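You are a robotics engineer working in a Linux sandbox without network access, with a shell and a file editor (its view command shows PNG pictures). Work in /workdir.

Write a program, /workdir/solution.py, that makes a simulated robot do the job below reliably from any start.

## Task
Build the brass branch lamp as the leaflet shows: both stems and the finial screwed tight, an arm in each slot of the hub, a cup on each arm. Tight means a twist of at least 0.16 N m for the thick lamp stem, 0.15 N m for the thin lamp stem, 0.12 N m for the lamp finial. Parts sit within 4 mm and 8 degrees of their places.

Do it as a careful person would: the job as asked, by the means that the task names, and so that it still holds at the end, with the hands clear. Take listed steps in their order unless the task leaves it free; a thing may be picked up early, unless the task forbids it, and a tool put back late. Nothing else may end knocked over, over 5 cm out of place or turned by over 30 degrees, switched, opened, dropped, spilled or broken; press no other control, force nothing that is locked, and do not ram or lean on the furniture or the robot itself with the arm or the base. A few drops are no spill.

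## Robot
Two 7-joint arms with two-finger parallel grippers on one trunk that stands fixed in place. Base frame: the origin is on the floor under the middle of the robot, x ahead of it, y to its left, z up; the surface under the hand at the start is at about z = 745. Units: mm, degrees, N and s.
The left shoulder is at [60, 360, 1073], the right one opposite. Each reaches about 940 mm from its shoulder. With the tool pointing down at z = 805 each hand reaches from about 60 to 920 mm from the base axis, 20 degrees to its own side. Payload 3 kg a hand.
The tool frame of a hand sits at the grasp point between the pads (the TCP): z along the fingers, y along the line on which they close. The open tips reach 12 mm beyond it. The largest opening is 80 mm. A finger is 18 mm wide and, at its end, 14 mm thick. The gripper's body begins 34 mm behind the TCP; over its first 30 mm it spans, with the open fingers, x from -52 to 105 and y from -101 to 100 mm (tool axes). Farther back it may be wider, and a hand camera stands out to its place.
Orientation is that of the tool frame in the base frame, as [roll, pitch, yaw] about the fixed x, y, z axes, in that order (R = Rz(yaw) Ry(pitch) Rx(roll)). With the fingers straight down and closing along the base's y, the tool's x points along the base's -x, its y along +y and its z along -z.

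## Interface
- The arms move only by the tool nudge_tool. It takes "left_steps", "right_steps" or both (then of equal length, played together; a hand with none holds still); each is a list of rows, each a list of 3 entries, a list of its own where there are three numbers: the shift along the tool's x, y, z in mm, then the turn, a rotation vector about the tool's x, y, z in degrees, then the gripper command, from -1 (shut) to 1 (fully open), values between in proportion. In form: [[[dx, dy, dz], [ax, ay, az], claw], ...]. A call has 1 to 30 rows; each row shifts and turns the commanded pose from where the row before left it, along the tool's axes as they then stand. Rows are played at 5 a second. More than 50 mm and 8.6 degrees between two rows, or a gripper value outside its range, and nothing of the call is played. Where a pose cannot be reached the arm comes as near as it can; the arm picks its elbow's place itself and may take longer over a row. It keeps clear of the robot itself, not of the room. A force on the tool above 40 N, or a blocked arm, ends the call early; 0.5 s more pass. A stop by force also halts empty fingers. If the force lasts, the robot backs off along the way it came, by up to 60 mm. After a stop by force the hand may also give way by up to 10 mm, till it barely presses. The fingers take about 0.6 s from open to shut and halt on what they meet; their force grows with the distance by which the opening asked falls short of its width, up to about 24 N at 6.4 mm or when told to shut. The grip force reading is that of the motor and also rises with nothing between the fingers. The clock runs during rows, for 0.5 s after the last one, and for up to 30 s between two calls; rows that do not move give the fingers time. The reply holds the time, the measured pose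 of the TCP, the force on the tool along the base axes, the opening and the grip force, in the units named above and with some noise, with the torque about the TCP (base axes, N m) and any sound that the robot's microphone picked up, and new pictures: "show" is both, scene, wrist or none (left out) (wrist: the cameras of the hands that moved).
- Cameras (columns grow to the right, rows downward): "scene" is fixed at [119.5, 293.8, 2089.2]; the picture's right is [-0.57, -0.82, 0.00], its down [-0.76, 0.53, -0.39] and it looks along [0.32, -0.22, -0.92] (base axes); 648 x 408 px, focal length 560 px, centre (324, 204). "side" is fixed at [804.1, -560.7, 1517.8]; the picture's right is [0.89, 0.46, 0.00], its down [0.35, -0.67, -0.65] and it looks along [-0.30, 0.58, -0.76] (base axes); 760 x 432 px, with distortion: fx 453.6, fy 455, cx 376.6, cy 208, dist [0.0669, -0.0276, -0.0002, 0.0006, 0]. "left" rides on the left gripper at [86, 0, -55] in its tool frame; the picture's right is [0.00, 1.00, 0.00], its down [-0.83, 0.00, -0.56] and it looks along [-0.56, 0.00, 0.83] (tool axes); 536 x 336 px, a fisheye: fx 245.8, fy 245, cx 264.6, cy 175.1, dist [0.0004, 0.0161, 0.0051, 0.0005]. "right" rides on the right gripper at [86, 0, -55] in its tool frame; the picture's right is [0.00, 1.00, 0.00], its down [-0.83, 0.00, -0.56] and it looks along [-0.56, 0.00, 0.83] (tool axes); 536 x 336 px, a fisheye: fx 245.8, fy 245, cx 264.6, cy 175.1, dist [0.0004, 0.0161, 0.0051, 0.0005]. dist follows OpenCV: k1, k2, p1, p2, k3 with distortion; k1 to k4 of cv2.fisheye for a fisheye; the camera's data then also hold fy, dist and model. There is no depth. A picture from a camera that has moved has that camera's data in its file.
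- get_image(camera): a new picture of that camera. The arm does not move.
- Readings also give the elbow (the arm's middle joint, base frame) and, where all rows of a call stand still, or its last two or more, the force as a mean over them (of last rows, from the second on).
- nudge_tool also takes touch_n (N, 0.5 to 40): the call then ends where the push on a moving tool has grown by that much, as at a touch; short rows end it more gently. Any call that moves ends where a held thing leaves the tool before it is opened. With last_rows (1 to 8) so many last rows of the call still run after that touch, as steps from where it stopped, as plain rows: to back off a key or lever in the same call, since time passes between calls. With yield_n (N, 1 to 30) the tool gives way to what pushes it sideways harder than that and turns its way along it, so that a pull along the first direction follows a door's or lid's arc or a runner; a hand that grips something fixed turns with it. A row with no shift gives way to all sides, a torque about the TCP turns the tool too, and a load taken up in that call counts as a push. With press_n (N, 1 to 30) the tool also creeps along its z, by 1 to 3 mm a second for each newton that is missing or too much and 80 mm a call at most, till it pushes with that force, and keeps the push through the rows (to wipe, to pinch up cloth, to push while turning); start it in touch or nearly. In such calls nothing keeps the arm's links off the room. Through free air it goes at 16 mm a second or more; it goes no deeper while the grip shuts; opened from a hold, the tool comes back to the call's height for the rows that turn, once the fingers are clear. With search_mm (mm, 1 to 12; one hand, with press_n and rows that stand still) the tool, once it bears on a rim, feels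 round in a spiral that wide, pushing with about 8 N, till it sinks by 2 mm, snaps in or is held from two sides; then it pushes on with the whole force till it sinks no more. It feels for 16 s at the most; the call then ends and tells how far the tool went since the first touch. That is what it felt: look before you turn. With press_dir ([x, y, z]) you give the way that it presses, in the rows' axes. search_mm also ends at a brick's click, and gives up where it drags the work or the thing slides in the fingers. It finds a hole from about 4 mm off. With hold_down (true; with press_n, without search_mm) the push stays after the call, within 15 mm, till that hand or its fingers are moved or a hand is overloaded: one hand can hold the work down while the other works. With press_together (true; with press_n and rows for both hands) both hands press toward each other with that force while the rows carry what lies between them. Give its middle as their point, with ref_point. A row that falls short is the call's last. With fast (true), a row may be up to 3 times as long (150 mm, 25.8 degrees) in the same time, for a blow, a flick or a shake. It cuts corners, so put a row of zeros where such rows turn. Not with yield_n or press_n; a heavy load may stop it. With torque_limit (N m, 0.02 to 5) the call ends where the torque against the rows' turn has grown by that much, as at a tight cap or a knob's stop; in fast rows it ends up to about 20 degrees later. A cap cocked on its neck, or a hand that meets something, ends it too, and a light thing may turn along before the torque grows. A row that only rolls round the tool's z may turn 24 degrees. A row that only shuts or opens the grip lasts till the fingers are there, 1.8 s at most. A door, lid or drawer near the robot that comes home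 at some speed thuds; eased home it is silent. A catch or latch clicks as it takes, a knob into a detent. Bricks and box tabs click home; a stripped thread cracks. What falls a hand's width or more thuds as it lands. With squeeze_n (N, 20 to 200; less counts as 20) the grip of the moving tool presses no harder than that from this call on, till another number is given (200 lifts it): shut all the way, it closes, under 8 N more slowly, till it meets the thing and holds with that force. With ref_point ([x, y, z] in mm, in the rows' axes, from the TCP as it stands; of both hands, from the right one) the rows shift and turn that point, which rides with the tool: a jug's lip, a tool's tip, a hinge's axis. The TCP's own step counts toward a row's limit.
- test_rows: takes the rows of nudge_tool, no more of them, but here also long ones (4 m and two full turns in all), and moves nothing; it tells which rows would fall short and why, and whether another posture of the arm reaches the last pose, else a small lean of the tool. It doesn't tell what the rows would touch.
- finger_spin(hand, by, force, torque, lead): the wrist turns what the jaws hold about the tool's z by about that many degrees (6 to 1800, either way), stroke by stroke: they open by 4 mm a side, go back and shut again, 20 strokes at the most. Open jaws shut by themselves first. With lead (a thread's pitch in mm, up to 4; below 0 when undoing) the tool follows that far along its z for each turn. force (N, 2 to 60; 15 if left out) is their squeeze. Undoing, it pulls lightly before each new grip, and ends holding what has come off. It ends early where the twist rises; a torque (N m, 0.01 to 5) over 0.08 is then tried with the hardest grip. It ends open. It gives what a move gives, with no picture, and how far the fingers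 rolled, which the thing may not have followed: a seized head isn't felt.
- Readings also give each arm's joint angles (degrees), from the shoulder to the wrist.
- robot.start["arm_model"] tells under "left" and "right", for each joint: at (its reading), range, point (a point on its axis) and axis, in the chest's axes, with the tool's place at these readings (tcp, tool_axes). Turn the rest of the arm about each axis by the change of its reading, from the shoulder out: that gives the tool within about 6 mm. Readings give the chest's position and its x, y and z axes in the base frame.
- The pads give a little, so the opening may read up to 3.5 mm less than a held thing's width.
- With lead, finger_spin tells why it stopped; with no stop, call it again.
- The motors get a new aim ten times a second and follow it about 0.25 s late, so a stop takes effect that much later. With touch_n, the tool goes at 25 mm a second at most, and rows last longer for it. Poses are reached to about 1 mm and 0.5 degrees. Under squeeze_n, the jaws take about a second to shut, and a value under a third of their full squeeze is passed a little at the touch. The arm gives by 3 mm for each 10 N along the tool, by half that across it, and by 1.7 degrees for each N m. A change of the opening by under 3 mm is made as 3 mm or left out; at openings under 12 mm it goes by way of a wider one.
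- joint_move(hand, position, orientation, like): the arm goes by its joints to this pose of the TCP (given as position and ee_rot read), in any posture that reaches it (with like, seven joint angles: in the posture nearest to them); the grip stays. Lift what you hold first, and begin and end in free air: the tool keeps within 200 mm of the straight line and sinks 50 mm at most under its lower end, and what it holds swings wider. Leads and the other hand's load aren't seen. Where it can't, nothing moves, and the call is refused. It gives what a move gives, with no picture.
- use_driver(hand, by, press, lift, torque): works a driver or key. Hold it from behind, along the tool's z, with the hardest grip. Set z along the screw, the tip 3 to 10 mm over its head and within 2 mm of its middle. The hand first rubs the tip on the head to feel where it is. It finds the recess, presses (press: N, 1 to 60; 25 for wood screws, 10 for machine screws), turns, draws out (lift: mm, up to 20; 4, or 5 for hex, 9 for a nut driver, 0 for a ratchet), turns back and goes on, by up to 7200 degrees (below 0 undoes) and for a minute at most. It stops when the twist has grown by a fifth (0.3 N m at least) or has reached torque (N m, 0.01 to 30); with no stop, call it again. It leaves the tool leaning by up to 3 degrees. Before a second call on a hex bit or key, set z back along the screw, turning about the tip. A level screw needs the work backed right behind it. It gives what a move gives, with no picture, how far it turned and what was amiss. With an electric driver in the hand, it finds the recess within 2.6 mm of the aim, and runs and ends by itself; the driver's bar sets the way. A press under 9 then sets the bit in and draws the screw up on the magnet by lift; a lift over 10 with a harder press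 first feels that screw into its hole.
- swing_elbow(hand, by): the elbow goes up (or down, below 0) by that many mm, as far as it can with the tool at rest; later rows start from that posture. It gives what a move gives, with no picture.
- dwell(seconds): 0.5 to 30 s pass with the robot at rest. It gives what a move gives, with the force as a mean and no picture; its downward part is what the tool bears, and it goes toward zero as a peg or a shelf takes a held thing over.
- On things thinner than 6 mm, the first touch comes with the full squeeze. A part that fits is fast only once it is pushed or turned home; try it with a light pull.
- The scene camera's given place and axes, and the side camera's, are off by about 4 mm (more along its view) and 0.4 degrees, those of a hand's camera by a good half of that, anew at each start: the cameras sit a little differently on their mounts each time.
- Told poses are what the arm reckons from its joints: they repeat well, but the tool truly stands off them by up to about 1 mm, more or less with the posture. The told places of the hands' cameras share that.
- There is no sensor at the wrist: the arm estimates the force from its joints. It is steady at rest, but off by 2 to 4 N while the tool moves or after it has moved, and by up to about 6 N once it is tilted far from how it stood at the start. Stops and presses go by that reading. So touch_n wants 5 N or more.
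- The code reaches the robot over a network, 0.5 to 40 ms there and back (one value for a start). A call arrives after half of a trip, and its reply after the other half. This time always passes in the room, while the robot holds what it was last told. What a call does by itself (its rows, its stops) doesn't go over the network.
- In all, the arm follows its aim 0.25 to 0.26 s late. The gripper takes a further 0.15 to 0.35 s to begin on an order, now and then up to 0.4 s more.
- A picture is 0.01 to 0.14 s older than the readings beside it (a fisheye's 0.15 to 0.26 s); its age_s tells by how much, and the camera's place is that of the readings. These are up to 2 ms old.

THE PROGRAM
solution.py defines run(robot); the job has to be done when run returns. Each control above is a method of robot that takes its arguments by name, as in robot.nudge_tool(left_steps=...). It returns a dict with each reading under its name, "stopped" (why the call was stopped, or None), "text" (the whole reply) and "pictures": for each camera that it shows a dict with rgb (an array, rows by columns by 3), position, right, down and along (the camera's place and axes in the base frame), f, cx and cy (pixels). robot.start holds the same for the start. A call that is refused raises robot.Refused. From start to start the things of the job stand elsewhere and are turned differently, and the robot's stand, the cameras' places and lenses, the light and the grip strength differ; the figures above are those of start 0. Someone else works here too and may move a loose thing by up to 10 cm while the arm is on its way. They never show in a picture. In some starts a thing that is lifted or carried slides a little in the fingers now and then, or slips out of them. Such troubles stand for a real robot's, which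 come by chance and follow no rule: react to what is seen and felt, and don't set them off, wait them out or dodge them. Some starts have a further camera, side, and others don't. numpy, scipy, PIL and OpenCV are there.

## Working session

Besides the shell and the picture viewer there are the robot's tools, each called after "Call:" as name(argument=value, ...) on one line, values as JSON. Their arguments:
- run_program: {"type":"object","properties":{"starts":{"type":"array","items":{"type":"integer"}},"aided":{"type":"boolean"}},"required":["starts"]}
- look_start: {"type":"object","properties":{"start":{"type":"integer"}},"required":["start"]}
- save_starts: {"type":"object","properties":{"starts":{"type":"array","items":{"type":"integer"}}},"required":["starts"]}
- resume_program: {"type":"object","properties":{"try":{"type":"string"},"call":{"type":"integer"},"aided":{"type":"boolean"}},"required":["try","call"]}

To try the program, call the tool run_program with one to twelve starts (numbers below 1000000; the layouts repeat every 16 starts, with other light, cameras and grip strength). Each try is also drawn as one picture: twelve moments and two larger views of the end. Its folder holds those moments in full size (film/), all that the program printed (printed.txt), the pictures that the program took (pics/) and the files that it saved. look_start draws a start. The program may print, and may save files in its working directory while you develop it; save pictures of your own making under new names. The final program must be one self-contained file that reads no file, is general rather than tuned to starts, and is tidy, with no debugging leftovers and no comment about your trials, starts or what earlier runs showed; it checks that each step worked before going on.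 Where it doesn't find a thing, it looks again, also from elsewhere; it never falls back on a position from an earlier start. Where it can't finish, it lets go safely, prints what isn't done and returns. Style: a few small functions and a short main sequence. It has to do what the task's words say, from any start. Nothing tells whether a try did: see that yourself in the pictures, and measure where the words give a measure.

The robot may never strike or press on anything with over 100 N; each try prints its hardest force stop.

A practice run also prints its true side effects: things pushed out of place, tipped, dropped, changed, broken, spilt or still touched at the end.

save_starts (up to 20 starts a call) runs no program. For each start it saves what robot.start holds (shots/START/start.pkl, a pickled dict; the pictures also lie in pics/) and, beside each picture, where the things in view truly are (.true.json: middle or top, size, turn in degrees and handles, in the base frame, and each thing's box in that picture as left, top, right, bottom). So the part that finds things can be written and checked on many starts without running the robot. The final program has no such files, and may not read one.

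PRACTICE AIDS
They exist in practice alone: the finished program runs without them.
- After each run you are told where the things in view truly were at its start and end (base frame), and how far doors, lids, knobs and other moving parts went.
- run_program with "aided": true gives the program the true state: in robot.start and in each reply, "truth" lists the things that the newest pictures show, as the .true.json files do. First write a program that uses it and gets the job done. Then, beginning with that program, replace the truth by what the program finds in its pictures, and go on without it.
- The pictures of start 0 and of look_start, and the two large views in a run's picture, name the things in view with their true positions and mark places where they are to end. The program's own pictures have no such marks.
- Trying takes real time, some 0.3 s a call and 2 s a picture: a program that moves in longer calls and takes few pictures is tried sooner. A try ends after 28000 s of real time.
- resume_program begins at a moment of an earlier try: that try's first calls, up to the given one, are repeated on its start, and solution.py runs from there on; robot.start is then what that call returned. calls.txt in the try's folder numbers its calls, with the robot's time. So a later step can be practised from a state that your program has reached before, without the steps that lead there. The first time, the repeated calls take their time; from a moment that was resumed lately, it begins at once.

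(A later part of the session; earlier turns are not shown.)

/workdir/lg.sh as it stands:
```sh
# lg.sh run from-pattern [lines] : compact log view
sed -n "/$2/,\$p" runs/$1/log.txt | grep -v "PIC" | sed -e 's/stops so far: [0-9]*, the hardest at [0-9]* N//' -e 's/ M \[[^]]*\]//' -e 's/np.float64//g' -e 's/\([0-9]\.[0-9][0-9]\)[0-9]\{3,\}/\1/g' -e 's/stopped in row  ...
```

```bash
cd /workdir && S=1 bash lg.sh 028_start1 "calibration" 60
```

```text
calibration [-0.2 0.6 1.5 0.2 -0.2 0.1 3.4 0.6 5.8 -0.1 0. 0.2]
board [670. 78.]
 survey foot [691.2 79.8 753. ] yaw 0.0 tilt 0.0 | middle-truth [0.2 0.8 0.5] true yaw -90.0 tilt 0
 survey dish [562.5 412. 752.9] yaw -5.2 tilt 0.2 | middle-truth [0.5 1. -0.1] true yaw 157.0 tilt 0
 survey hub [765.6 -99.2 753.3] yaw 27.9 tilt 0.1 | middle-truth [0.6 0.8 0.2] true yaw -170.0 tilt 0
 survey thick stem [578.1 -207.8 770.3] yaw -136.8 tilt 90.1 | middle-truth [0. 0.5 0.2] true yaw 131.0 tilt 90
 survey cup [536.4 -43.1 753. ] yaw 26.6 tilt 0.1 | middle-truth [0.3 0.9 0.3] true yaw 116.0 tilt 0
 survey cup [529.3 -270. 753. ] yaw 20.8 tilt 0.0 | middle-truth [0.3 1. 0.3] true yaw -35.0 tilt 0
 survey cup [516.1 -132.9 753. ] yaw 24.1 tilt 0.1 | middle-truth [0.1 1.1 0.3] true yaw -103.0 tilt 0
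 survey cup [621. -282.7 752.8] yaw 26.0 tilt 0.1 | middle-truth [0. 1.4 0.1] true yaw -29.0 tilt 0
 survey cup [744.4 -267.9 752.9] yaw 40.3 tilt 0.1 | middle-truth [0.4 1.1 0.2] true yaw 166.0 tilt 0
 survey thin stem [714.8 -92.2 765.3] yaw 34.6 tilt 90.2 | middle-truth [1.2 0.8 0.1] true yaw -57.0 tilt 90
 survey arm [716.9 276.2 776. ] yaw -89.8 tilt 1.7 | middle-truth [0.9 0.8 -0. ] true yaw -90.0 tilt 2
 survey arm [547.5 217.5 758.5] yaw -156.1 tilt 90.0 | middle-truth [1.1 1.1 0.4] true yaw -156.0 tilt 90
 survey arm [522.5 76.5 755.2] yaw 17.3 tilt 89.9 | middle-truth [0.9 1. -0.9] true yaw 17.0 tilt 88
 survey arm [790.2 279.8 758.5] yaw -118.4 tilt 89.9 | middle-truth [1. 0.2 0.4] true yaw -119.0 tilt 90
 survey arm [543.7 290.4 767.3] yaw 162.4 tilt 13.7 | middle-truth [0.2 0.9 0.6] true yaw 162.0 tilt 14
 survey finial [623.5 -92.4 766.3] yaw -35.9 tilt 92.0 | middle-truth [1.1 0.6 0.4] true yaw 67.0 tilt 92
fetch thick stem [691.2 79.8 785. ] yaw 0.0 tilt 0.0 direct [array([0.5]) array([0.5])]
pick thick stem left hold 1 cost 24.2 [578.1 -207.8 770.3] yaw -136.8 tilt 90.1
 see support 0.05 moved ((25.84) (6.89))
 thick stem [595.2 -227.1 770.3] yaw -129.6 tilt 90.1 | middle-truth [-15.6 7. 0.2] true yaw 17.0 tilt 90
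TROUBLE the thick stem is not where it was
 peek left rating 0.1 cost 0.0 eye [560. 188. 985.] tilt 19
 peek left rating 0.1 cost 0.0 eye [630. 188. 985.] tilt 2
 peek left rating 0.1 cost 0.0 eye [630. 388. 985.] tilt 2
 peek left rating 0.1 cost 0.0 eye [560. 388. 985.] tilt 19
 peek right rating 0.1 cost 0.0 eye [560. -32. 985.] tilt 19
 peek right rating 0.1 cost 0.0 eye [630. -32. 985.] tilt 2
 peek right rating 0.1 cost 0.0 eye [630. -232. 985.] tilt 2
 peek right rating 0.1 cost 0.0 eye [560. -232. 985.] tilt 19
board [670. 78.]
 survey foot [691.3 79.7 753. ] yaw 0.0 tilt 0.0 | middle-truth [0.3 0.7 0.5] true yaw -90.0 tilt 0
 survey dish [562.7 412.1 752.7] yaw -4.9 tilt 0.3 | middle-truth [0.7 1. -0.3] true yaw 157.0 tilt 0
 survey hub [765.5 -99.2 753.4] yaw 27.8 tilt 0.2 | middle-truth [0.4 0.8 0.2] true yaw -170.0 tilt 0
 survey thick stem [655.2 -242.8 770.1] yaw 101.4 tilt 89.9 | middle-truth [0.7 1. 0.2] true yaw 17.0 tilt 90
 survey cup [529.3 -269.8 752.8] yaw 19.6 tilt 0.0 | middle-truth [0.3 1.2 0.1] true yaw -35.0 tilt 0
 survey cup [516.1 -132.8 752.8] yaw 22.6 tilt 0.1 | middle-truth [0.1 1.2 0.1] true yaw -103.0 tilt 0
 survey cup [536.3 -42.9 753. ] yaw 27.1 tilt 0.1 | middle-truth [0.3 1.1 0.3] true yaw 116.0 tilt 0
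 survey cup [621.5 -281.9 753.1] yaw 24.5 tilt 0.1 | middle-truth [0.5 2.1 0.4] true yaw -29.0 tilt 0
 survey cup [744.3 -267.7 752.8] yaw 4.8 tilt 0.1 | middle-truth [0.4 1.3 0.1] true yaw 166.0 tilt 0
 survey thin stem [715.9 -94.1 765.3] yaw 33.6 tilt 90.2 | middle-truth [1. 1. 0.1] true yaw -60.0 tilt 90
 survey arm [717. 276.3 776. ] yaw -90.0 tilt 1.7 | middle-truth [1. 0.9 0. ] true yaw -90.0 tilt 2
 survey arm [547.8 217.2 758.5] yaw -156.3 tilt 90.0 | middle-truth [1.3 0.8 0.4] true yaw -156.0 tilt 90
 survey arm [522.8 76.4 755.4] yaw 16.8 tilt 89.9 | middle-truth [1.2 1. -0.7] true yaw 17.0 tilt 88
 survey arm [790.3 279.8 758.5] yaw -118.5 tilt 89.9 | middle-truth [1.1 0.2 0.3] true yaw -119.0 tilt 90
 survey arm [543.8 290.2 767. ] yaw 162.4 tilt 13.9 | middle-truth [0.4 0.7 0.3] true yaw 162.0 tilt 14
 survey finial [623.6 -92.3 766.1] yaw -35.6 tilt 92.0 | middle-truth [1.2 0.7 0.2] true yaw 67.0 tilt 92
fetch thick stem [691.3 79.7 785. ] yaw 0.0 tilt 0.0 direct [array([0.4]) array([0.5])]
pick thick stem right hold 1 cost 24.1 [655.2 -242.8 770.1] yaw 101.4 tilt 89.9
 see support 0.94 moved ((0.81) (0.20))
 thick stem [654.5 -242.5 770.1] yaw -58.9 tilt 90.1 | middle-truth [0. 1.3 0. ] true yaw 17.0 tilt 90
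 short 0.7 low False
 width 32.3 nominal 32.2
 hold thick stem support 0.69 86 change [-0.3 0.3 0.1] [0.3 1.2 0.3]
 thick stem [653.5 -242.7 805.1] yaw -121.2 tilt 90.1 | middle-truth [0.1 1. 0. ] true yaw 17.0 tilt 90
handover right to hold 0 cost 6.7 [560. 70. 990.] yaw 120.0 tilt 0.0
 hold thick stem support 0.64 94 change [-0.1 -0.2 -0.4] [0.4 -0.4 1.1]
 thick stem [560. 69.5 990.3] yaw 119.6 tilt 1.0 | middle-truth [-0.2 1.7 1.1] true yaw 101.0 tilt 0
 width 33.7 nominal 33.8
```

```bash
cd /workdir && for s in 0 1 2; do echo "== $s"; grep -B12 "TWIST" runs/028_start$s/log.txt | grep -v PIC | sed -e 's/ q \[[^]]*\]//' -e 's/stops so far: [0-9]*, the hardest at [0-9]* N//' -e 's/  */ /g' | cut -c1-330 | grep -i "roll\|TWIST\|M \[" | tail -42; done
```

```text
== 0
 #86 l t144.2 [ 486.8 419.8 1071. ] [-180.0, 0.2, 48.7] F [1.2 0.5 0. ] M [-0.07, 0.16, 0.05] w 79.6 0.1 
 #87 r t145.1 [690.4 79.3 851.4] [-179.9, 0.1, -179.2] F [ 0.7 -1.3 -0.3] M [0.16, 0.18, 0.1] w 47.7 0.1 
 #88 r t209.1 [690.5 79.3 847.9] [-179.2, -0.1, 110.1] F [ 0.7 0.1 -0.3] M [-0.07, 0.14, 0.01] w 51.7 0.1 fingers rolled: 970.0 | strokes: 6
 #89 r t242.5 [690.5 79.1 847.1] [179.3, 0.6, -56.2] F [-1.3 0.5 -1.8] M [-0.02, -0.01, 0.11] w 51.4 0.0 the twist at the wrist rose to the torque asked for fingers rolled: 86.0 | strokes: 4
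 #90 r t244.2 [690.6 79.1 847.1] [179.3, 0.6, -56.2] F [-1.5 0.7 -1.9] M [-0.03, -0.03, 0.11] w 33.4 23.8 
 #91 r t245.5 [690.5 79.1 847.1] [179.3, 0.6, -56.2] F [-1.6 0.5 -1.7] M [-0.03, -0.04, 0.11] w 33.4 23.9 
 #92 r t246.8 [690.5 79.1 847.1] [179.3, 0.6, -58.8] F [-1.1 0.7 -1.7] M [-0.06, -0.06, 0.25] w 33.4 24.1 
 #93 r t248.2 [690.5 79.1 847.1] [179.3, 0.6, -62.1] F [ 0. 0.1 -1.2] M [0.0, 0.1, 0.15] w 33.4 23.7 
 #94 r t249.5 [690.6 78.8 847.1] [179.3, 0.6, -66.6] F [-0.3 -0.2 0.1] M [-0.05, 0.05, 0.38] w 33.6 24.2 
 #95 r t251.5 [690.6 78.8 847.1] [179.3, 0.6, -67.6] F [ 0.4 -0.1 0.8] M [-0.01, 0.12, 0.0] w 51.4 0.0 
 #96 r t252.6 [690.6 78.8 847.1] [179.3, 0.6, -67.6] F [ 0.3 -0.3 0.7] M [0.01, 0.11, 0.0] w 51.4 0.2 
 TWIST 0.38
 #164 l t358.7 [ 487.2 420.2 1070.7] [179.9, -0.1, 60.7] F [ 0.8 -1. -1. ] M [-0.11, 0.01, -0.04] w 79.6 0.0 
 #165 r t359.5 [647. 77.4 939.1] [-180.0, -0.1, 168.0] F [ 1. -0.8 -1. ] M [0.04, 0.14, 0.01] w 35.5 0.1 
 #166 r t419.9 [647.7 77.3 935.3] [-179.4, 0.5, 108.2] F [ 0.6 -1.3 -0.6] M [0.08, 0.22, 0.06] w 34.4 0.1 fingers rolled: 960.0 | strokes: 6
 #167 r t483.6 [647.6 77.6 932.2] [180.0, -1.0, -130.2] F [-0.5 -1.3 1.8] M [0.17, -0.05, -0.01] w 34.4 0.1 the twist at the wrist rose to the torque asked for fingers rolled: 555.0 | strokes: 7
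 #168 r t484.7 [647.6 77.6 932.2] [180.0, -1.0, -130.2] F [-0.6 -1.3 1.7] M [0.19, -0.06, 0.0] w 21.4 24.7 
 #169 r t486.1 [647.6 77.6 932.2] [180.0, -1.0, -130.2] F [-0.5 -1.4 1.6] M [0.19, -0.04, 0.0] w 21.4 23.7 
 #170 r t487.4 [647.6 77.6 932.1] [180.0, -1.0, -132.6] F [-0.5 -0.5 0.7] M [0.06, -0.01, 0.26] w 21.4 23.9 
 #171 r t488.7 [647.6 77.5 932.1] [180.0, -1.0, -135.7] F [-1.5 -0.2 2.2] M [-0.01, -0.11, 0.2] w 21.4 24.5 
 #172 r t490.1 [647.6 77.5 932.1] [180.0, -1.0, -140.9] F [-0.4 -0.7 0.2] M [0.04, 0.0, 0.14] w 21.4 23.8 
 #173 r t492.0 [647.6 77.5 932.1] [180.0, -1.0, -141.4] F [-1. -1.1 1.6] M [0.13, -0.06, -0.03] w 34.4 0.1 
 #174 r t493.2 [647.6 77.5 932.1] [180.0, -1.0, -141.4] F [-1.2 -1. 1.3] M [0.13, -0.07, -0.03] w 34.4 0.1 
 TWIST 0.17
 #236 r t590.5 [ 486.4 -420. 1070.4] [-179.8, 0.0, -80.7] F [ 0.6 0.9 -0.9] M [0.04, 0.11, 0.0] w 79.8 0.1 
 #237 l t591.3 [647.8 76.4 991.5] [180.0, 0.0, -11.7] F [-0.4 -0.2 -0.4] M [-0.07, 0.06, 0.05] w 38.0 0.0 
 #238 l t652.3 [647.5 76.6 989. ] [179.5, -0.2, -42.3] F [-0.2 -0.4 0.2] M [0.13, 0.06, 0.15] w 38.0 0.0 fingers rolled: 930.0 | strokes: 6
 #239 l t714.2 [647.5 76.3 986.9] [-179.9, 0.0, -62.6] F [-0.5 -0.6 1.8] M [0.0, -0.08, -0.02] w 38.0 0.1 fingers rolled: 920.0 | strokes: 6
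 #240 l t759.6 [647.5 76.7 985.6] [-179.7, -0.2, 132.1] F [ 2.1 -1.6 0. ] M [0.11, 0.38, 0.11] w 38.0 0.0 the twist at the wrist rose to the torque asked for fingers rolled: 389.0 | strokes: 5
 #241 l t760.8 [647.5 76.7 985.6] [-179.6, -0.2, 132.1] F [ 2.1 -1.7 0. ] M [0.12, 0.37, 0.12] w 23.9 24.3 
 #242 l t762.1 [647.5 76.7 985.6] [-179.6, -0.2, 132.1] F [ 2. -1.7 0. ] M [0.1, 0.38, 0.11] w 23.9 24.0 
 #243 l t763.5 [647.5 76.8 985.6] [-179.7, -0.3, 129.7] F [ 0.7 -0.5 1.3] M [0.03, 0.17, 0.23] w 23.9 24.1 
 #244 l t764.8 [647.4 76.8 985.7] [-179.7, -0.3, 126.6] F [ 0.6 -0.9 1.4] M [0.11, 0.2, 0.24] w 23.9 23.4 
 #245 l t766.1 [647.4 76.8 985.7] [-179.8, -0.3, 121.6] F [0.6 0.2 1.6] M [-0.08, 0.13, 0.26] w 23.9 23.8 
 #246 l t768.1 [647.4 76.8 985.7] [-179.8, -0.3, 121.0] F [ 0.3 -0.2 1.7] M [-0.07, 0.15, 0.16] w 37.8 0.0 
 #247 l t769.2 [647.4 76.8 985.7] [-179.8, -0.3, 121.0] F [ 0.3 -0.2 1.8] M [-0.07, 0.15, 0.16] w 37.8 0.0 
 TWIST 0.10
== 1
 #81 l t134.6 [689.3 78.9 853.1] [-179.6, -0.1, -179.9] F [-1.1 -1. 0.5] M [0.07, -0.04, -0.15] w 47.6 0.1 
 #82 r t137.3 [ 486.5 -420.6 1070.8] [179.9, 0.2, -66.4] F [-1.2 0.6 -0.4] M [-0.27, -0.14, 0.06] w 79.9 0.0 
 #83 l t138.1 [692. 79.7 853. ] [-180.0, 0.2, -179.9] F [-0.8 0.9 1. ] M [-0.08, -0.11, -0.12] w 47.6 0.0 
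 #84 l t211.9 [691.9 79.3 848.6] [179.5, -0.6, 61.6] F [-1.5 0.2 0.5] M [0.06, -0.14, -0.22] w 51.7 0.0 the twist at the wrist rose to the torque asked for fingers rolled: 1066.0 | strokes: 8
 #85 l t213.0 [691.9 79.3 848.6] [179.5, -0.6, 61.6] F [-1.4 0.4 0.5] M [0.03, -0.14, -0.2] w 33.7 24.1 
 #86 l t214.3 [691.9 79.3 848.6] [179.5, -0.6, 61.6] F [-1.4 0.3 0.5] M [0.04, -0.13, -0.21] w 33.7 23.6 
 #87 l t215.7 [691.9 79.3 848.6] [179.5, -0.6, 59.3] F [-0.7 0.5 1.1] M [0.0, -0.06, 0.02] w 33.7 24.0 
 #88 l t217.0 [691.9 79.3 848.6] [179.5, -0.6, 56.2] F [-0.9 0. 0.6] M [-0.06, -0.07, 0.0] w 33.7 24.1 
 #89 l t218.3 [691.8 79.2 848.5] [179.5, -0.6, 51.4] F [-1. -0.1 1.3] M [-0.05, -0.09, 0.01] w 33.7 23.5 
 #90 l t220.3 [691.8 79.1 848.5] [179.5, -0.6, 50.9] F [-0.5 -0.1 1.2] M [-0.02, -0.07, -0.29] w 51.7 0.1 
 #91 l t221.4 [691.8 79.2 848.5] [179.5, -0.6, 50.9] F [-0.7 0. 1.2] M [-0.04, -0.08, -0.3] w 51.7 0.0 
 TWIST 0.31
 #189 r t377.6 [ 486.6 -420.3 1070.7] [180.0, -0.1, -67.2] F [-0.2 1.3 1.4] M [-0.19, -0.01, 0.08] w 79.9 0.1 
 #190 l t378.3 [648.5 79.7 941. ] [179.9, -0.1, 13.5] F [-0.2 -0.8 1.2] M [0.05, 0.04, -0.29] w 35.4 0.0 
 #191 l t439.0 [648. 80.2 937.7] [-179.4, -0.1, -67.3] F [0. 1.3 1. ] M [-0.11, 0.15, -0.17] w 33.3 0.1 fingers rolled: 980.0 | strokes: 6
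 #192 l t484.2 [647.9 80.5 935.6] [-179.9, -0.6, -29.1] F [-0.6 0.2 1.2] M [-0.06, 0.19, -0.19] w 33.7 0.0 the twist at the wrist rose to the torque asked for fingers rolled: 500.0 | strokes: 5
 #193 l t485.3 [647.9 80.5 935.6] [-179.9, -0.6, -29.1] F [-0.6 0.1 1. ] M [-0.02, 0.19, -0.17] w 21.4 24.4 
 #194 l t486.6 [647.9 80.5 935.6] [-179.9, -0.6, -29.1] F [-0.5 0.4 1.2] M [-0.06, 0.2, -0.17] w 21.4 24.0 
 #195 l t488.0 [647.9 80.5 935.6] [-179.9, -0.6, -31.5] F [-1.3 0.2 1.2] M [-0.08, 0.13, 0.0] w 21.4 23.8 
 #196 l t489.3 [648. 80.5 935.6] [-179.8, -0.6, -34.7] F [-1. -0.5 2. ] M [0.03, 0.06, -0.08] w 21.4 23.7 
 #197 l t490.6 [648. 80.5 935.6] [-179.8, -0.6, -39.9] F [0.1 0.7 1.2] M [-0.07, 0.1, -0.18] w 21.4 24.0 
 #198 l t492.6 [648. 80.5 935.6] [-179.8, -0.6, -39.9] F [-0.1 1.2 1.2] M [-0.11, 0.08, -0.29] w 33.3 0.1 
 #199 l t493.7 [648. 80.5 935.6] [-179.8, -0.6, -39.9] F [-0.1 1.1 1.3] M [-0.08, 0.08, -0.28] w 33.3 0.0 
 TWIST 0.10
 #353 r t728.8 [ 486.3 -419.6 1070.7] [-180.0, -0.1, -76.5] F [-1. 0.1 0.7] M [-0.15, -0.04, -0.02] w 79.6 0.1 
 #354 l t729.5 [646.8 81.4 988.7] [179.9, 0.1, -168.1] F [0.3 0.4 1.2] M [-0.01, -0.05, -0.17] w 38.1 0.1 
 #355 l t794.4 [647.6 80.9 985.3] [180.0, -0.7, -58.8] F [ 0.8 -0.5 0.8] M [0.16, 0.19, -0.18] w 38.1 0.1 fingers rolled: 1150.0 | strokes: 7
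 #356 l t855.7 [647.7 81. 983.2] [179.2, -1.0, -59.4] F [-0.4 -0.2 1. ] M [0.07, 0.06, -0.29] w 38.1 0.1 fingers rolled: 900.0 | strokes: 6
 #357 l t898.0 [647.9 80.4 982.7] [-179.5, 0.6, 144.7] F [-0.2 0.2 0.2] M [0.11, 0.09, -0.28] w 38.1 0.0 the twist at the wrist rose to the torque asked for fingers rolled: 208.0 | strokes: 5
 #358 l t899.1 [647.9 80.4 982.7] [-179.5, 0.6, 144.7] F [-0.2 0.4 0.3] M [0.08, 0.11, -0.28] w 24.1 23.7 
 #359 l t900.4 [647.9 80.4 982.7] [-179.5, 0.6, 144.7] F [-0.2 0.6 0.2] M [0.07, 0.11, -0.28] w 24.1 24.5 
 #360 l t901.8 [648. 80.4 982.7] [-179.6, 0.5, 142.3] F [-0.5 0.3 1. ] M [0.14, 0.1, -0.11] w 24.1 24.6 
 #361 l t903.1 [648. 80.3 982.7] [-179.7, 0.5, 139.1] F [ 0. -0.3 0.3] M [0.19, 0.06, -0.15] w 24.1 24.3 
 #362 l t904.4 [648.1 80.2 982.8] [-179.7, 0.5, 134.2] F [-0.7 -0.2 0.4] M [0.2, 0.0, -0.14] w 24.1 23.9 
 #363 l t906.4 [648.1 80.2 982.8] [-179.7, 0.5, 133.7] F [-0.2 0.1 0.3] M [0.21, 0.0, -0.29] w 38.1 0.0 
 #364 l t907.5 [648.1 80.2 982.8] [-179.7, 0.5, 133.7] F [-0.3 -0.2 0.2] M [0.21, -0.03, -0.29] w 38.1 0.0 
 TWIST 0.15
== 2
 #106 l t181.3 [691.6 128.1 851.5] [179.0, -0.3, -179.7] F [ 1.5 -1.5 0.9] M [0.16, -0.01, -0.2] w 47.3 0.1 
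 #107 r t184.1 [ 486.8 -420.5 1070.4] [-179.8, 0.3, -69.4] F [ 0.5 0.1 -0.3] M [0.48, -0.01, -0.26] w 79.9 0.1 
 #108 l t184.8 [691.2 128.1 852.2] [179.9, -0.2, -179.7] F [0.1 0.6 0.5] M [-0.09, -0.22, -0.2] w 47.3 0.0 
 #109 l t265.1 [690.5 129.1 846.8] [-179.4, -0.1, 61.9] F [ 0.9 -1.9 0.2] M [0.24, -0.23, -0.23] w 51.7 0.0 the twist at the wrist rose to the torque asked for fingers rolled: 1066.0 | strokes: 8
 #110 l t266.7 [690.4 129.1 846.8] [-179.4, -0.1, 61.9] F [ 0.8 -1.8 0.2] M [0.24, -0.23, -0.22] w 33.3 43.0 
 #111 l t268.0 [690.4 129.1 846.8] [-179.4, -0.1, 61.9] F [ 0.8 -1.8 0.2] M [0.24, -0.23, -0.22] w 33.3 42.5 
 #112 l t269.3 [690.4 129.1 846.8] [-179.4, -0.1, 59.6] F [ 1.5 -2. 0.2] M [0.09, -0.06, 0.07] w 33.3 42.2 
 #113 l t270.7 [690.5 129.1 846.8] [-179.4, -0.1, 56.4] F [ 1.8 -1. -1.2] M [0.01, -0.08, 0.1] w 33.3 41.8 
 #114 l t272.0 [690.5 129.3 846.8] [-179.4, -0.1, 51.6] F [ 0. -2.5 -0.7] M [0.17, -0.24, 0.2] w 33.3 42.0 
 #115 l t273.7 [690.5 129.3 846.8] [-179.4, -0.1, 51.1] F [ 0.5 -2.4 -0.9] M [0.18, -0.21, -0.32] w 51.2 0.1 
 #116 l t274.8 [690.5 129.3 846.8] [-179.4, -0.1, 51.1] F [ 0.4 -2.2 -0.8] M [0.16, -0.22, -0.31] w 51.2 0.2 
 TWIST 0.51
 #181 r t373.1 [ 486.8 -420.2 1070.7] [-179.9, 0.2, -69.8] F [ 0.2 0.6 -0.3] M [0.06, 0.15, -0.18] w 79.9 0.1 
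 #182 l t373.8 [646.9 128.4 937.9] [180.0, 0.3, 169.1] F [ 0.2 -1. 1.4] M [0.14, -0.22, -0.36] w 35.3 0.1 
 #183 l t439.5 [646.2 128.4 933.9] [179.1, -0.5, -61.1] F [ 1.4 -0.7 0.1] M [-0.09, -0.02, -0.25] w 34.4 0.1 fingers rolled: 1130.0 | strokes: 7
 #184 l t486.3 [645.7 129.4 932.1] [-179.2, 0.3, 123.6] F [ 0.6 -1.7 0. ] M [0.24, -0.18, -0.25] w 34.4 0.0 the twist at the wrist rose to the torque asked for fingers rolled: 396.0 | strokes: 5
 #185 l t487.4 [645.7 129.4 932.1] [-179.2, 0.3, 123.6] F [ 0.6 -1.6 0. ] M [0.24, -0.18, -0.25] w 21.3 42.7 
 #186 l t488.7 [645.7 129.4 932.1] [-179.2, 0.3, 123.6] F [ 0.5 -1.7 0. ] M [0.23, -0.19, -0.26] w 21.3 41.9 
 #187 l t490.0 [645.7 129.4 932.1] [-179.2, 0.3, 121.1] F [ 2.3 -0.7 0.6] M [0.05, 0.06, 0.08] w 21.3 41.9 
 #188 l t491.3 [645.7 129.6 932.1] [-179.3, 0.3, 118.2] F [ 1.2 -2.1 0.3] M [0.34, -0.13, 0.11] w 21.1 42.0 
 #189 l t492.7 [645.7 129.8 932. ] [-179.2, 0.6, 113.3] F [ 1.5 -2.8 -0.5] M [0.24, -0.01, 0.3] w 21.1 42.2 
 #190 l t494.6 [645.7 129.7 932.2] [-179.3, 0.6, 112.6] F [ 1.8 -1.8 -0.5] M [0.18, -0.05, -0.23] w 34.2 0.0 
 #191 l t495.7 [645.7 129.7 932.2] [-179.3, 0.6, 112.6] F [ 1.8 -1.8 -0.5] M [0.18, -0.06, -0.23] w 34.2 0.0 
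 TWIST 0.53
 #297 r t656.6 [ 487.2 -420.5 1070.3] [-180.0, 0.0, -77.1] F [ 0.3 0.7 -0.8] M [0.11, 0.12, -0.13] w 79.9 0.1 
 #298 l t657.3 [644.6 128.6 985.7] [-179.9, 0.1, 168.1] F [ 0.6 -0.4 0.7] M [0.0, -0.01, -0.2] w 37.9 0.1 
 #299 l t724.8 [645.9 128.8 981.7] [-179.9, -0.2, -63.0] F [-0.2 -1. -0.4] M [0.19, -0.4, -0.29] w 38.2 0.0 fingers rolled: 1130.0 | strokes: 7
 #300 l t788.9 [645.9 128.3 978.5] [179.9, 0.4, -63.3] F [ 0.9 -0.4 0.2] M [0.0, -0.07, -0.25] w 37.9 0.2 fingers rolled: 900.0 | strokes: 6
 #301 l t825.2 [646. 128.4 978.3] [-179.7, 0.1, 134.3] F [-1.4 -0.9 -0.4] M [0.01, -0.47, -0.25] w 38.1 0.1 the twist at the wrist rose to the torque asked for fingers rolled: 209.0 | strokes: 4
 #302 l t826.3 [646. 128.4 978.3] [-179.7, 0.1, 134.3] F [-1.4 -0.8 -0.4] M [0.0, -0.47, -0.22] w 23.8 41.9 
 #303 l t827.7 [646. 128.4 978.3] [-179.7, 0.1, 134.3] F [-1.4 -0.8 -0.3] M [0.0, -0.46, -0.22] w 23.8 41.6 
 #304 l t829.0 [646. 128.5 978.3] [-179.7, 0.1, 131.4] F [ 0.4 -1.5 0.6] M [0.13, -0.19, -0.03] w 23.8 42.4 
 #305 l t830.3 [646. 128.4 978.3] [-179.7, 0.1, 128.7] F [-0.1 0. -0.9] M [-0.19, -0.13, 0.01] w 23.8 41.8 
 #306 l t831.6 [645.9 128.4 978.3] [-179.8, 0.1, 123.6] F [-0.4 -0.8 0.5] M [0.05, -0.23, 0.0] w 23.8 42.0 
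 #307 l t833.5 [645.9 128.4 978.3] [-179.8, 0.1, 123.1] F [-0.4 -0.4 1.1] M [-0.02, -0.31, -0.28] w 37.8 0.1 
 #308 l t834.7 [645.9 128.4 978.3] [-179.8, 0.1, 123.1] F [-0.4 -0.4 1.2] M [-0.02, -0.32, -0.28] w 37.8 0.1 
 TWIST 0.28
```

```bash
cd /workdir && sed -n 222,246p runs/028_start1/log.txt | cut -c1-420 | sed -e 's/  */ /g'; echo ......; sed -n 612,636p runs/028_start1/log.txt | cut -c1-420| sed -e 's/  */ /g'
```

```text
hub turn [ 2.9 1.7 1. 0.6 0.5 0.2 1. 20.2 20.5 20.6 20.9 20.9]
fetch hub [646.9 79.5 845. ] yaw 24.0 tilt 0.0 direct [array([1.2, 1.2]), array([1.2, 1.3])]
pick hub right hold 0 cost 14.9 [765.5 -99.2 753.4] yaw 27.8 tilt 0.2
 travel vias 0 of 32 checked 1 cost 132
 #98 l t235.4 [ 487.4 420.2 1071.2] [180.0, -0.3, 96.6] F [-0.4 -0.5 0.5] M [0.12, 0.05, -0.22] w 47.6 0.1 q [ -8 -20 0 140 0 60 -91] 
 travel vias 0 of 32 checked 1 cost 177
 #99 r t238.9 [765. -99.1 829.5] [179.9, -0.1, -152.1] F [-1.2 0.6 1.9] M [-0.27, -0.11, 0.04] w 79.9 0.1 q [21 54 -1 72 1 54 -8] 
 #100 r PIC 32 [ 1.1 -0.4 1.8] [-3. -0. 0.]
 see support 0.92 moved (np.float64(0.6168926564355788), np.float64(0.3276828831113165))
 hub [765.5 -98.7 753. ] yaw 27.7 tilt 0.5 | middle-truth [ 0.4 1.3 -0.1] true yaw -170.0 tilt 0
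 #101 r t240.8 [766.1 -99. 793.7] [-179.9, 0.6, -152.1] F [-1.4 1. -0.2] M [-0.24, -0.13, 0.02] w 74.1 0.1 q [21 57 -1 71 1 51 -8] 
 #102 r t243.1 [766.1 -98.6 768.5] [-179.9, 0.6, -152.1] F [-1.2 0.8 0.4] M [-0.28, -0.14, 0.1] w 74.1 0.1 q [21 60 0 70 0 50 -8] 
 short 0.9 low False
 #103 r t244.8 [765.7 -99. 768. ] [-179.5, 0.8, -152.5] F [-2. 0.7 0.5] M [-0.2, 0.01, -0.02] w 59.8 24.0 q [21 60 -1 70 0 49 -7] 
 width 59.8 nominal 60
 #104 r t245.9 [765.4 -99. 804. ] [-179.5, 0.7, -152.5] F [-1.6 -0.3 0.2] M [-0.02, -0.16, -0.07] w 51.0 0.0 q [21 56 -1 72 0 51 -7] 
 #105 r PIC 33 [0.9 0.1 1.2] [-3. 0. 0.]
 hold hub support 0.10 -198 change [0.9 0.6 7.1] [ 0.7 3.9 -0.5]
 hub [765.4 -99.1 789. ] yaw 27.5 tilt 0.6 | middle-truth [ 0.3 1.9 35.9] true yaw -169.0 tilt 0
seat hub right [646.9 79.5 845. ] yaw 168.0 tilt 0.0
 travel vias 0 of 34 checked 1 cost 157
 #106 r t247.8 [765.7 -99.1 803.9] [-179.5, 0.7, -152.5] F [-1.5 -0.2 0.7] M [-0.14, -0.08, -0.08] w 0.0 19.0 q [21 56 -1 72 0 51 -7] stopped (right hand): the held thing left the tool; the commanded pose 
POSTURE [ 33.5 32.3 0. 92.1 0.3 55.8 -134.7]
TROUBLE the right arm has met something
 #107 l t248.7 [ 487.6 419.9 1071.1] [-179.8, 0.0, 96.5] F [-0.3 1. 1.5] M [-0.05, 0.18, -0.2] w 47.6 0.0 q [ -8 -20 0 140 0 60 -92] 
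......
 #282 r t621.0 [ 643.9 -120.8 804.4] [179.8, -3.6, -0.2] F [-2.3 1. 0.1] M [-0.32, -0.32, 0.03] w 17.3 23.9 q [ 22 36 1 111 -4 30 -154] 
 #283 r t624.6 [ 643.9 -121.6 766.9] [179.9, -3.6, -0.2] F [-2. -0.4 1.6] M [-0.24, -0.13, 0.03] w 17.0 23.8 q [ 23 40 0 110 -3 27 -155] stopped in row 15 (right hand): the force on the tool changed by as mu 
 #284 r t625.7 [ 643.7 -121.7 766.9] [179.9, -3.5, -0.1] F [-1.4 -0.1 0.8] M [-0.21, -0.11, 0.03] w 17.0 23.9 q [ 22 40 0 110 -3 27 -155] stopped in row 2 (right hand): the force on the tool changed by as muc 
 #285 r t626.8 [ 643.7 -121.7 766.9] [179.9, -3.5, -0.1] F [-1.5 0. 1.6] M [-0.23, -0.11, 0.01] w 30.9 0.0 q [ 22 40 0 110 -3 27 -155] 
 #286 r t627.9 [ 639.2 -121.2 826.8] [179.5, -3.4, -0.1] F [-0.1 0.6 0.7] M [-0.27, 0.12, -0.17] w 30.9 0.0 q [ 22 32 0 112 -4 32 -154] 
pick finial right hold 1 cost 26.7 [ 649.9 -122. 766.2] yaw -0.0 tilt 92.0
 travel vias 0 of 36 checked 1 cost 34
 #287 r t628.8 [ 644.6 -121.7 826.1] [179.9, -1.8, -0.1] F [0.5 0.9 1.3] M [-0.32, -0.03, -0.03] w 30.9 0.1 q [ 21 34 1 110 -3 35 -156] 
 #288 r PIC 80 [ 1.3 -0.3 1.2] [-2. -0. 0.]
 see support 0.83 moved (np.float64(3.2713914201457426), np.float64(0.6710758684245488))
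 finial [ 646.6 -121.6 766.2] yaw -0.7 tilt 92.1 | middle-truth [-0.2 0.7 0.4] true yaw 102.0 tilt 92
 #289 r t630.6 [ 643. -121.6 790.8] [-179.7, -2.1, -0.6] F [-2. 0.9 2.1] M [-0.19, -0.19, 0.05] w 30.9 0.1 q [ 22 38 0 110 -1 31 -156] 
 #290 r t632.9 [ 644.1 -121.5 766.9] [-179.8, -2.1, -0.6] F [-2.8 1.9 5.7] M [-0.5, -0.11, 0.02] w 30.9 0.1 q [ 22 41 0 108 -2 29 -156] 
 short 2.3 low True
 #291 r t634.1 [ 644.4 -121.6 766.8] [-179.9, -2.1, -0.6] F [-2.9 0.8 6.4] M [-0.43, -0.12, 0.03] w 17.3 24.2 q [ 22 41 0 108 -2 29 -156] 
 width 17.3 nominal 17.6
 #292 r t635.2 [ 643.7 -122.4 800.4] [-179.9, -2.1, -0.6] F [-1.1 0.3 -0.9] M [-0.17, -0.07, -0.12] w 17.3 23.6 q [ 21 36 1 110 -2 32 -155] 
 #293 r PIC 81 [ 1.1 -0.4 1.2] [-2. -1. 0.]
 hold finial support 0.76 44 change [-0.3 0.1 -0.2] [0.3 8.8 1.8]
 finial [ 645.7 -122.6 800.4] yaw 0.5 tilt 100.9 | middle-truth [ 0.3 1.4 -3.1] true yaw 103.0 tilt 92
handover right to hold 0 cost 9.6 [560. -70. 990.] yaw 120.0 tilt 0.0
 travel vias 1 of 33 checked 7 cost 151
 #294 r t637.6 [ 643.2 -122.1 850.8] [-179.9, -2.1, -0.6] F [0.5 2.1 0.2] M [-0.38, 0.1, -0.07] w 0.0 18.9 q [ 21 30 2 111 -2 37 -155] stopped (right hand): the held thing left the tool; the commanded pose 
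TROUBLE the right arm has met something
 #295 l t639.3 [ 487. 420. 1071.] [179.8, 0.1, 108.7] F [0.1 0.4 0.6] M [0.09, 0.15, -0.3] w 31.3 0.1 q [ -7 -20 -1 140 0 60 -79] 
```

```bash
cd /workdir && f(){ sed -n "$2,$3p" runs/$1/log.txt | sed -e 's/  */ /g' -e 's/np.float64//g' -e 's/\([0-9]\.[0-9][0-9]\)[0-9]\{3,\}/\1/g' -e 's/ M \[[^]]*\]//' -e 's/stops so far: [0-9]*, the hardest at [0-9]* N//' | grep -v "PIC.*\]$\|travel vias" | cut -c1-${4:-220}; }; declare -f f > fn.sh; f 028_start1 1080 1120; echo; f 028_start0 1030 1097
```

```text
 seated? arm support 0.76 66 [0.4 0.2 0. ] [0. 0.5 0.1]
 arm [641.2 137.9 870.2] yaw 96.2 tilt 0.5 | middle-truth [ 1.4 -0.8 0.2] true yaw 96.0 tilt 1
 #516 l t1136.0 [638.3 173.6 926. ] [-178.6, 24.4, 96.3] F [ 0.8 -1.2 0.6] w 18.0 0.0 q [ 16 19 -3 118 38 42 -98] 
CHECKPOINT call 516 lamp 9
fetch arm [618.7 29.5 870.2] yaw -119.9 tilt 0.0 direct [array([23.5, 23.6, 24.1, 25. , inf]), array([2.3, 2.1, 1.9, 1.9, 1.7])]
pick arm left hold 13 cost 50.2 [543.6 290.1 767. ] yaw 162.3 tilt 14.0
 #517 r t1139.2 [ 487. -420.6 1070.9] [-180.0, 0.1, -145.6] F [ 0.7 -1. 1.8] w 79.9 0.1 q [ -7 -20 -1 140 0 60 -42] 
 #518 l t1140.1 [638.1 173.1 975.8] [-178.6, 24.3, 96.3] F [ 0.4 0.2 -0.7] w 18.0 0.0 q [ 17 14 -4 117 34 47 -94] 
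 #519 l t1142.8 [566.1 282.5 848.7] [179.9, -0.2, 162.2] F [1. 0. 0.] w 18.0 0.0 q [ 9 16 -1 135 0 29 -9] 
 see support 0.91 moved ((0.54), (0.05))
 arm [544.1 290.3 767. ] yaw 162.3 tilt 14.0 | middle-truth [1.7 0.8 0.4] true yaw 162.0 tilt 14
 #521 l t1144.7 [566.3 282.7 813.1] [179.6, 0.2, 162.7] F [-0.7 0. 1.7] w 18.0 0.0 q [ 10 21 -1 135 0 24 -8] 
 #522 l t1147.0 [566.6 283.3 787.3] [179.6, 0.2, 162.7] F [-0.2 0.3 0.9] w 18.0 0.0 q [ 10 25 -1 134 0 21 -9] 
 short 1.1 low False
 #523 l t1148.1 [566.6 283.3 787.3] [179.6, 0.2, 162.7] F [-0.1 0.3 1.1] w 3.7 24.0 q [ 10 25 -1 134 0 21 -9] 
 width 3.7 nominal 4.2
 #524 l t1149.3 [566.1 283.2 823.4] [179.6, 0.3, 162.7] F [-1. 0.6 0.5] w 3.7 24.1 q [ 10 20 -1 135 0 25 -8] 
 hold arm support 0.92 185 change [ 0.6 0.5 -0.9] [0.1 2.9 0.3]
 arm [543.7 290.3 803.1] yaw 162.6 tilt 14.1 | middle-truth [ 1.3 -0.2 0.4] true yaw 163.0 tilt 14
handover left to hold 21 cost 31.2 [ 560. 70. 1080.] yaw 30.0 tilt 0.0
 #526 l t1153.3 [ 523.6 48.8 1152.4] [-179.8, -13.8, 30.1] F [0.8 0. 0.2] w 3.7 23.9 q [ 30 -4 7 113 -14 66 -108] 
 #527 l t1154.2 [ 536. 55.9 1094.8] [-179.9, -13.8, 30.1] F [0.3 0. 0.1] w 3.7 23.8 q [ 30 -1 6 118 -15 58 -107] 
 #528 r t1156.1 [ 521.6 -195.4 1024. ] [136.8, 33.0, -117.7] F [ 2.4 -1.9 -0.2] w 79.9 0.0 q [ 4 8 -1 120 44 86 -90] 
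 #529 r t1160.8 [ 561.1 -5.2 1047.7] [-0.3, 77.8, 119.6] F [ 2.7 -3.8 0. ] w 79.9 0.0 q [ 2 35 15 102 81 104 -135] 
 #530 r t1162.0 [ 559.2 -5.8 1047.4] [0.1, 77.9, 120.3] F [ 2. -4.2 0.1] w 79.9 0.1 q [ 14 34 0 102 86 110 -135] 
 hold arm support 0.80 194 change [ 1.2 0. -2.5] [-0.1 -1.7 0.2]
 arm [ 560.2 69.8 1082.7] yaw 29.9 tilt 1.7 | middle-truth [-0.2 0. 3.7] true yaw 30.0 tilt 0
 #533 r t1164.9 [ 551.9 7.5 1053.3] [7.7, 77.9, 127.2] F [ 3.3 -3.2 0.5] w 23.5 0.1 q [ 14 33 1 104 88 108 -134] 
 #534 r t1167.5 [ 531.9 43.8 1061.3] [8.2, 77.9, 127.5] F [ 3.8 -7.6 -2.6] w 23.5 0.0 q [ 17 31 3 106 90 104 -134] 
 #535 r t1168.6 [ 559.1 -5.1 1049.7] [7.7, 77.9, 127.3] F [ 1.9 -3.4 0.5] w 23.5 0.0 q [ 13 34 1 103 87 109 -134] 
TROUBLE the arm was not handed over
 #536 l t1169.5 [ 536.2 56.3 1093.7] [-179.8, -13.8, 30.1] F [-0.4 0.6 -0.3] w 3.7 24.0 q [ 30 -1 6 118 -15 58 -107] 
 #537 r t1170.5 [ 558.9 -5.2 1049.9] [7.6, 77.9, 127.2] F [ 1.6 -3.5 0.4] w 23.5 0.1 q [ 13 34 1 103 87 109 -134] 

 cup [ 538.3 -208.9 753.1] yaw 40.2 tilt 0.1 | middle-truth [-0.7 -0.9 0.4] true yaw 165.0 tilt 0
 #506 l t1172.8 [ 539.1 -209.1 804.9] [-179.9, 0.0, 111.8] F [ 1.2 -0.5 0.5] w 55.9 0.0 q [ 49 55 1 74 -1 51 -18] 
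 #507 l t1175.2 [ 538.6 -208.9 778.9] [-179.9, -0.1, 111.8] F [ 1.9 -0.5 2.1] w 55.9 0.1 q [ 49 57 1 73 -2 50 -18] 
 short 0.4 low False
 #508 l t1176.8 [ 538.7 -209. 779.1] [-179.9, 0.0, 111.8] F [ 2.1 -0.6 2.2] w 42.8 23.8 q [ 49 57 1 73 -2 50 -18] 
 width 42.8 nominal 42
 #509 l t1178.1 [ 538.9 -209.2 814.9] [-179.9, 0.0, 111.8] F [ 1.9 -0.3 0.3] w 42.8 23.6 q [ 49 54 2 74 -2 52 -18] 
 hold cup support 0.86 112 change [-0.2 0.1 0.1] [-0.4 -0.4 0.4]
 cup [ 538.8 -209. 788.9] yaw -68.2 tilt 0.1 | middle-truth [-0.2 -1. 0.2] true yaw 165.0 tilt 0
seat cup left [638.6 166.3 882.2] yaw -84.9 tilt 0.0
 #511 l t1181.5 [ 579.5 160.6 1158.9] [-179.8, 0.0, 95.2] F [1.7 0.6 0.8] w 42.4 23.4 q [ 22 -1 -1 107 0 74 -64] 
 #512 l t1182.9 [579.2 160.6 969. ] [-179.9, 0.0, 95.1] F [-0.5 -0.9 1.1] w 42.4 22.8 q [ 21 9 0 124 0 48 -64] 
 lamp left support 0.73 79 moved [0.5 0. 0. ] to [647.2 76.6]
 hold cup support 0.75 66 change [ 0.4 -0.4 -3.4] [-1.9 6.4 0.4]
 cup [579.3 164.2 946.6] yaw -85.2 tilt 6.8 | middle-truth [0. 1.7 2.9] true yaw 143.0 tilt 0
 peek right rating 0.5 cost 9.0 eye [766.8 -52.1 946.4] tilt 22
 #514 r t1188.6 [716.8 35.1 928.1] [-180.0, 21.8, -60.2] F [ 0.7 -1.2 0.4] w 79.8 0.1 q [ 25 51 2 63 22 69 -102] 
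 lamp right support 0.77 143 moved [-0.3 -0.3 0.2] to [646.9 76.3]
 hold cup support 0.77 69 change [ 1.2 -0.2 -1. ] [0.7 0.8 0. ]
 cup [578.8 165.7 947.7] yaw -85.3 tilt 7.4 | middle-truth [-0.4 2. 4.9] true yaw 143.0 tilt 0
 seated? arm support 0.70 43 [ 0.7 0.4 -0.6] [0.2 1.6 0.7]
 arm [641.6 135.1 869.6] yaw 95.8 tilt 1.6 | middle-truth [ 0.7 1.4 -0.4] true yaw 96.0 tilt 1
 #516 l t1191.3 [639.6 165.7 918.3] [-178.7, 8.9, 96.2] F [ 1.4 -0.4 1.9] w 42.4 23.1 q [ 16 21 1 115 12 42 -76] 
 lamp right support 0.75 132 moved [-0.3 -0.2 0.2] to [646.9 76.5]
 hold cup support 0.74 79 change [-1.4 0.6 3.6] [ 1.3 -8.5 -0.6]
 cup [639.6 162.3 893.1] yaw -83.7 tilt 10.2 | middle-truth [ 0.6 -0.4 0.2] true yaw 145.0 tilt 9
Traceback (most recent call last):
 File "solution.py", line 1686, in run
 try: _run(Spy(robot))
 ~~~~^^^^^^^^^^^^
 File "solution.py", line 1663, in run
 build(bench)
 ~~~~~^^^^^^^
 File "solution.py", line 1642, in build
 build_branches(bench)
 ~~~~~~~~~~~~~~^^^^^^^
 File "solution.py", line 1620, in build_branches
 mount(bench, place)
 ~~~~~^^^^^^^^^^^^^^
 File "solution.py", line 1598, in mount
 seat(bench, hand, place)
 ~~~~^^^^^^^^^^^^^^^^^^^^
 File "solution.py", line 1510, in seat
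 if not any(insert(hand, goal, look, radius) for radius in (1.5, 2.2, 1.2)):
 ~~~^^^^^^^^^^^^^^^^^^^^^^^^^^^^^^^^^^^^^^^^^^^^^^^^^^^^^^^^^^^^^^^^
 File "solution.py", line 1510, in <genexpr>
 if not any(insert(hand, goal, look, radius) for radius in (1.5, 2.2, 1.2)):
 ~~~~~~^^^^^^^^^^^^^^^^^^^^^^^^^^
 File "solution.py", line 1421, in insert
 hand.play([shift(z=shape.entry + 2) @ aim @ hand.grasp])
 ~~~~~~~~~^^^^^^^^^^^^^^^^^^^^^^^^^^^^^^^^^^^^^^^^^^^^^^^
 File "solution.py", line 717, in play
 reply = self.robot.nudge_tool(**{self.name + "_steps": rows[first:first + 30]}, show="none", **options)
 File "solution.py", line 1680, in g
 r=f(**a)
Refused: row 1 steps farther than a row can; nothing moved
```

```bash
cd /workdir && . ./fn.sh; f 028_start2 112 146; echo; f 028_start2 505 536
```

```text
 #50 r t93.5 [ 487.3 -420.9 1071. ] [-179.7, 0.0, -45.0] F [ 0.5 -1.2 -0.3] w 46.3 0.2 q [ -8 -20 0 140 0 60 -143] 
 #51 l t96.3 [691.9 187.9 904.3] [-180.0, -0.3, -179.8] F [ 0.3 -1.9 1.3] w 33.3 42.3 q [ 15 30 0 102 0 48 15] 
 lamp left support 0.94 195 moved [-0.4 -0. -0. ] to [690.5 128.8]
 hold thick stem support 0.91 141 change [-0.4 0.9 -1.8] [ 0.3 -0.1 -0.1]
 thick stem [691. 188.1 842.5] yaw 0.1 tilt 0.2 | middle-truth [-1.2 -1. -1.7] true yaw -90.0 tilt 0
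 #53 r t98.3 [ 487.4 -420.4 1070.9] [-179.7, 0.0, -44.9] F [ 0.1 -0.7 -0.7] w 79.9 0.0 q [ -8 -20 0 140 0 60 -143] 
 peek right rating 1.7 cost 5.3 eye [ 757.1 -118.5 844.1] tilt 51
 #54 r t102.2 [732.6 -24.8 875.9] [179.6, 50.9, -75.1] F [1.1 0.3 0.5] w 79.9 0.0 q [ 15 53 2 74 56 67 -118] 
 lamp right support 0.81 64 moved [0.6 0.6 0.2] to [691.1 129.4]
 hold thick stem support 0.91 140 change [-0.7 0.9 -1.7] [ 0.3 0. -0.1]
 thick stem [691.7 188.7 844.2] yaw 0.2 tilt 0.2 | middle-truth [ 0.5 -0.1 0. ] true yaw -90.0 tilt 0
 #56 l t105.4 [691.3 129.3 861.1] [179.9, -0.5, 179.7] F [ 1.1 -0.4 -0.2] w 33.3 41.7 q [19 36 1 98 0 46 20] 
 lamp right support 0.83 62 moved [0.3 0.4 0.3] to [690.8 129.2]
 hold thick stem support 0.00 0 change [0. 0. 0.] [0. 0. 0.]
 thick stem [690.9 130.2 801. ] yaw -0.3 tilt 0.1 | middle-truth [0.9 1.3 0.8] true yaw -91.0 tilt 0
 lamp right support 0.80 57 moved [0.4 0.4 0.3] to [690.9 129.2]
 hold thick stem support 0.87 95 change [ 1.7 -1. -0.1] [ 0.1 1.7 -0.2]
 thick stem [687.3 129.2 801.1] yaw -0.1 tilt 1.8 | middle-truth [-1.3 0.3 0.9] true yaw -91.0 tilt 0
 #60 l t108.3 [691.9 129.4 857.2] [179.6, 1.0, 179.6] F [ 0.1 -0.3 0.4] w 33.3 42.3 q [20 36 0 99 -1 44 21] 
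 #61 l t110.0 [692.3 129.1 850.7] [179.7, 0.9, 179.7] F [0.7 0. 0.9] w 33.3 41.8 q [20 37 0 99 -1 43 21] stopped in row 4 (left hand): the force on the tool changed by as much 
 short 1.2, then at 5.6
 lamp right support 0.00 0 moved [0. 0. 0.] to [690.5 128.8]
 #63 l t111.9 [692.5 129.6 859.3] [179.6, 0.9, 179.7] F [0.7 0. 0.6] w 33.3 42.1 q [20 36 0 99 -1 44 21] 
 #64 l t115.4 [692.1 189. 904.6] [-179.9, -0.4, -180.0] F [ 0.7 -1.7 -0.6] w 33.3 41.8 q [ 15 30 0 102 0 48 15] 
TROUBLE the lamp is not where it was
 #65 l t116.3 [692.1 189. 904.3] [180.0, -0.4, 179.9] F [ 0.7 -1.6 -0.6] w 33.3 41.9 q [ 15 30 0 102 0 48 15] 

 finial [ 557.7 -190.4 1079.6] yaw -120.2 tilt 0.9 | middle-truth [-0.6 -0.6 -0.5] true yaw 51.0 tilt 1
 #233 r t557.4 [ 557.2 -190.4 1153.2] [-179.4, 0.6, -90.1] F [ 0.2 -0.5 -2. ] w 38.5 0.0 q [ 17 -7 2 115 1 72 -72] 
 #234 r t559.9 [ 557.9 -190.1 1108.3] [-179.4, 0.6, -90.1] F [-0.2 -0.8 -0.4] w 38.5 0.1 q [ 17 -6 2 120 1 65 -72] 
 #235 r t561.1 [ 557.8 -190.2 1108.4] [-178.9, 0.7, -90.1] F [-0.6 0.1 0.2] w 23.9 41.8 q [ 17 -6 2 120 1 64 -72] 
 width 23.9 nominal 24.5
 #236 l t562.0 [ 557.7 -190.5 1082.8] [123.2, 90.0, 3.1] F [ 1.6 1. -1.5] w 30.9 0.0 q [ 30 39 3 83 90 87 -122] 
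 #237 l t563.1 [ 587.2 -138.7 1082.5] [-54.1, 90.0, -174.1] F [ 3.1 -0.4 -3.8] w 30.9 0.1 q [ 25 39 1 83 87 92 -122] 
 hold finial support 0.69 71 change [-0.5 0.4 0.7] [-0.6 0.3 0. ]
 finial [ 557.7 -190.1 1078.9] yaw 89.9 tilt 0.6 | middle-truth [-0.5 -0.1 -0.2] true yaw 51.0 tilt 1
seat finial right [646.2 129.1 953. ] yaw 168.0 tilt 0.0
 #240 l t567.5 [ 487.2 420.3 1070.4] [-179.9, -0.2, 65.6] F [ 1.3 -1.9 0.7] w 30.9 0.2 q [ -8 -20 0 140 0 60 -122] 
 #241 r t569.7 [ 634.1 70.6 1039.4] [-179.6, 0.5, -12.2] F [ 0.4 -1.2 -0.8] w 23.9 41.8 q [ 35 33 2 77 0 71 -131] 
 lamp right support 0.89 114 moved [ 0.5 -0.4 -0. ] to [646.7 128.7]
 hold finial support 0.00 0 change [ 0. -0. -0.] [-0. 0. -0.]
 finial [ 634. 70.2 1009.9] yaw 167.8 tilt 0.2 | middle-truth [-0. -0.8 -1.2] true yaw 129.0 tilt 1
 #243 l t572.0 [ 487.2 419.8 1070.4] [-179.9, -0.1, 65.6] F [ 0.3 -1.3 -0.4] w 79.7 0.1 q [ -8 -20 0 140 0 60 -122] 
 peek left rating 1.9 cost 5.2 eye [ 646.2 385.2 1011.1] tilt 51
 #244 l t575.5 [ 646.8 288.1 1042.9] [-179.6, 51.0, 90.2] F [ 2.1 -0.2 -2. ] w 79.7 0.0 q [ -5 14 -2 111 54 74 -122] 
 lamp left support 0.77 147 moved [-1.1 -0.2 -0.1] to [645.5 128.5]
 hold finial support 0.37 1 change [ 0.8 0. -0.7] [ 0.1 0.2 -0. ]
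 finial [ 634. 70.2 1009.9] yaw 167.8 tilt 0.2 | middle-truth [-0. 0.2 -1.2] true yaw 129.0 tilt 1
TROUBLE the finial has slid in the fingers
 #246 l t577.2 [ 646.5 288.5 1043.1] [-179.7, 51.0, 90.1] F [ 1.7 -0.2 -2.3] w 79.7 0.1 q [ -5 13 -2 111 54 74 -122] 
 #247 r t578.1 [ 634.2 70.2 1039.6] [-179.6, 0.5, -12.3] F [ 0.2 0.1 -1.5] w 23.9 42.4 q [ 35 33 2 77 0 71 -131] 
put down [558. 1. 753.] yaw 30.0 tilt 0.0 0.19
```

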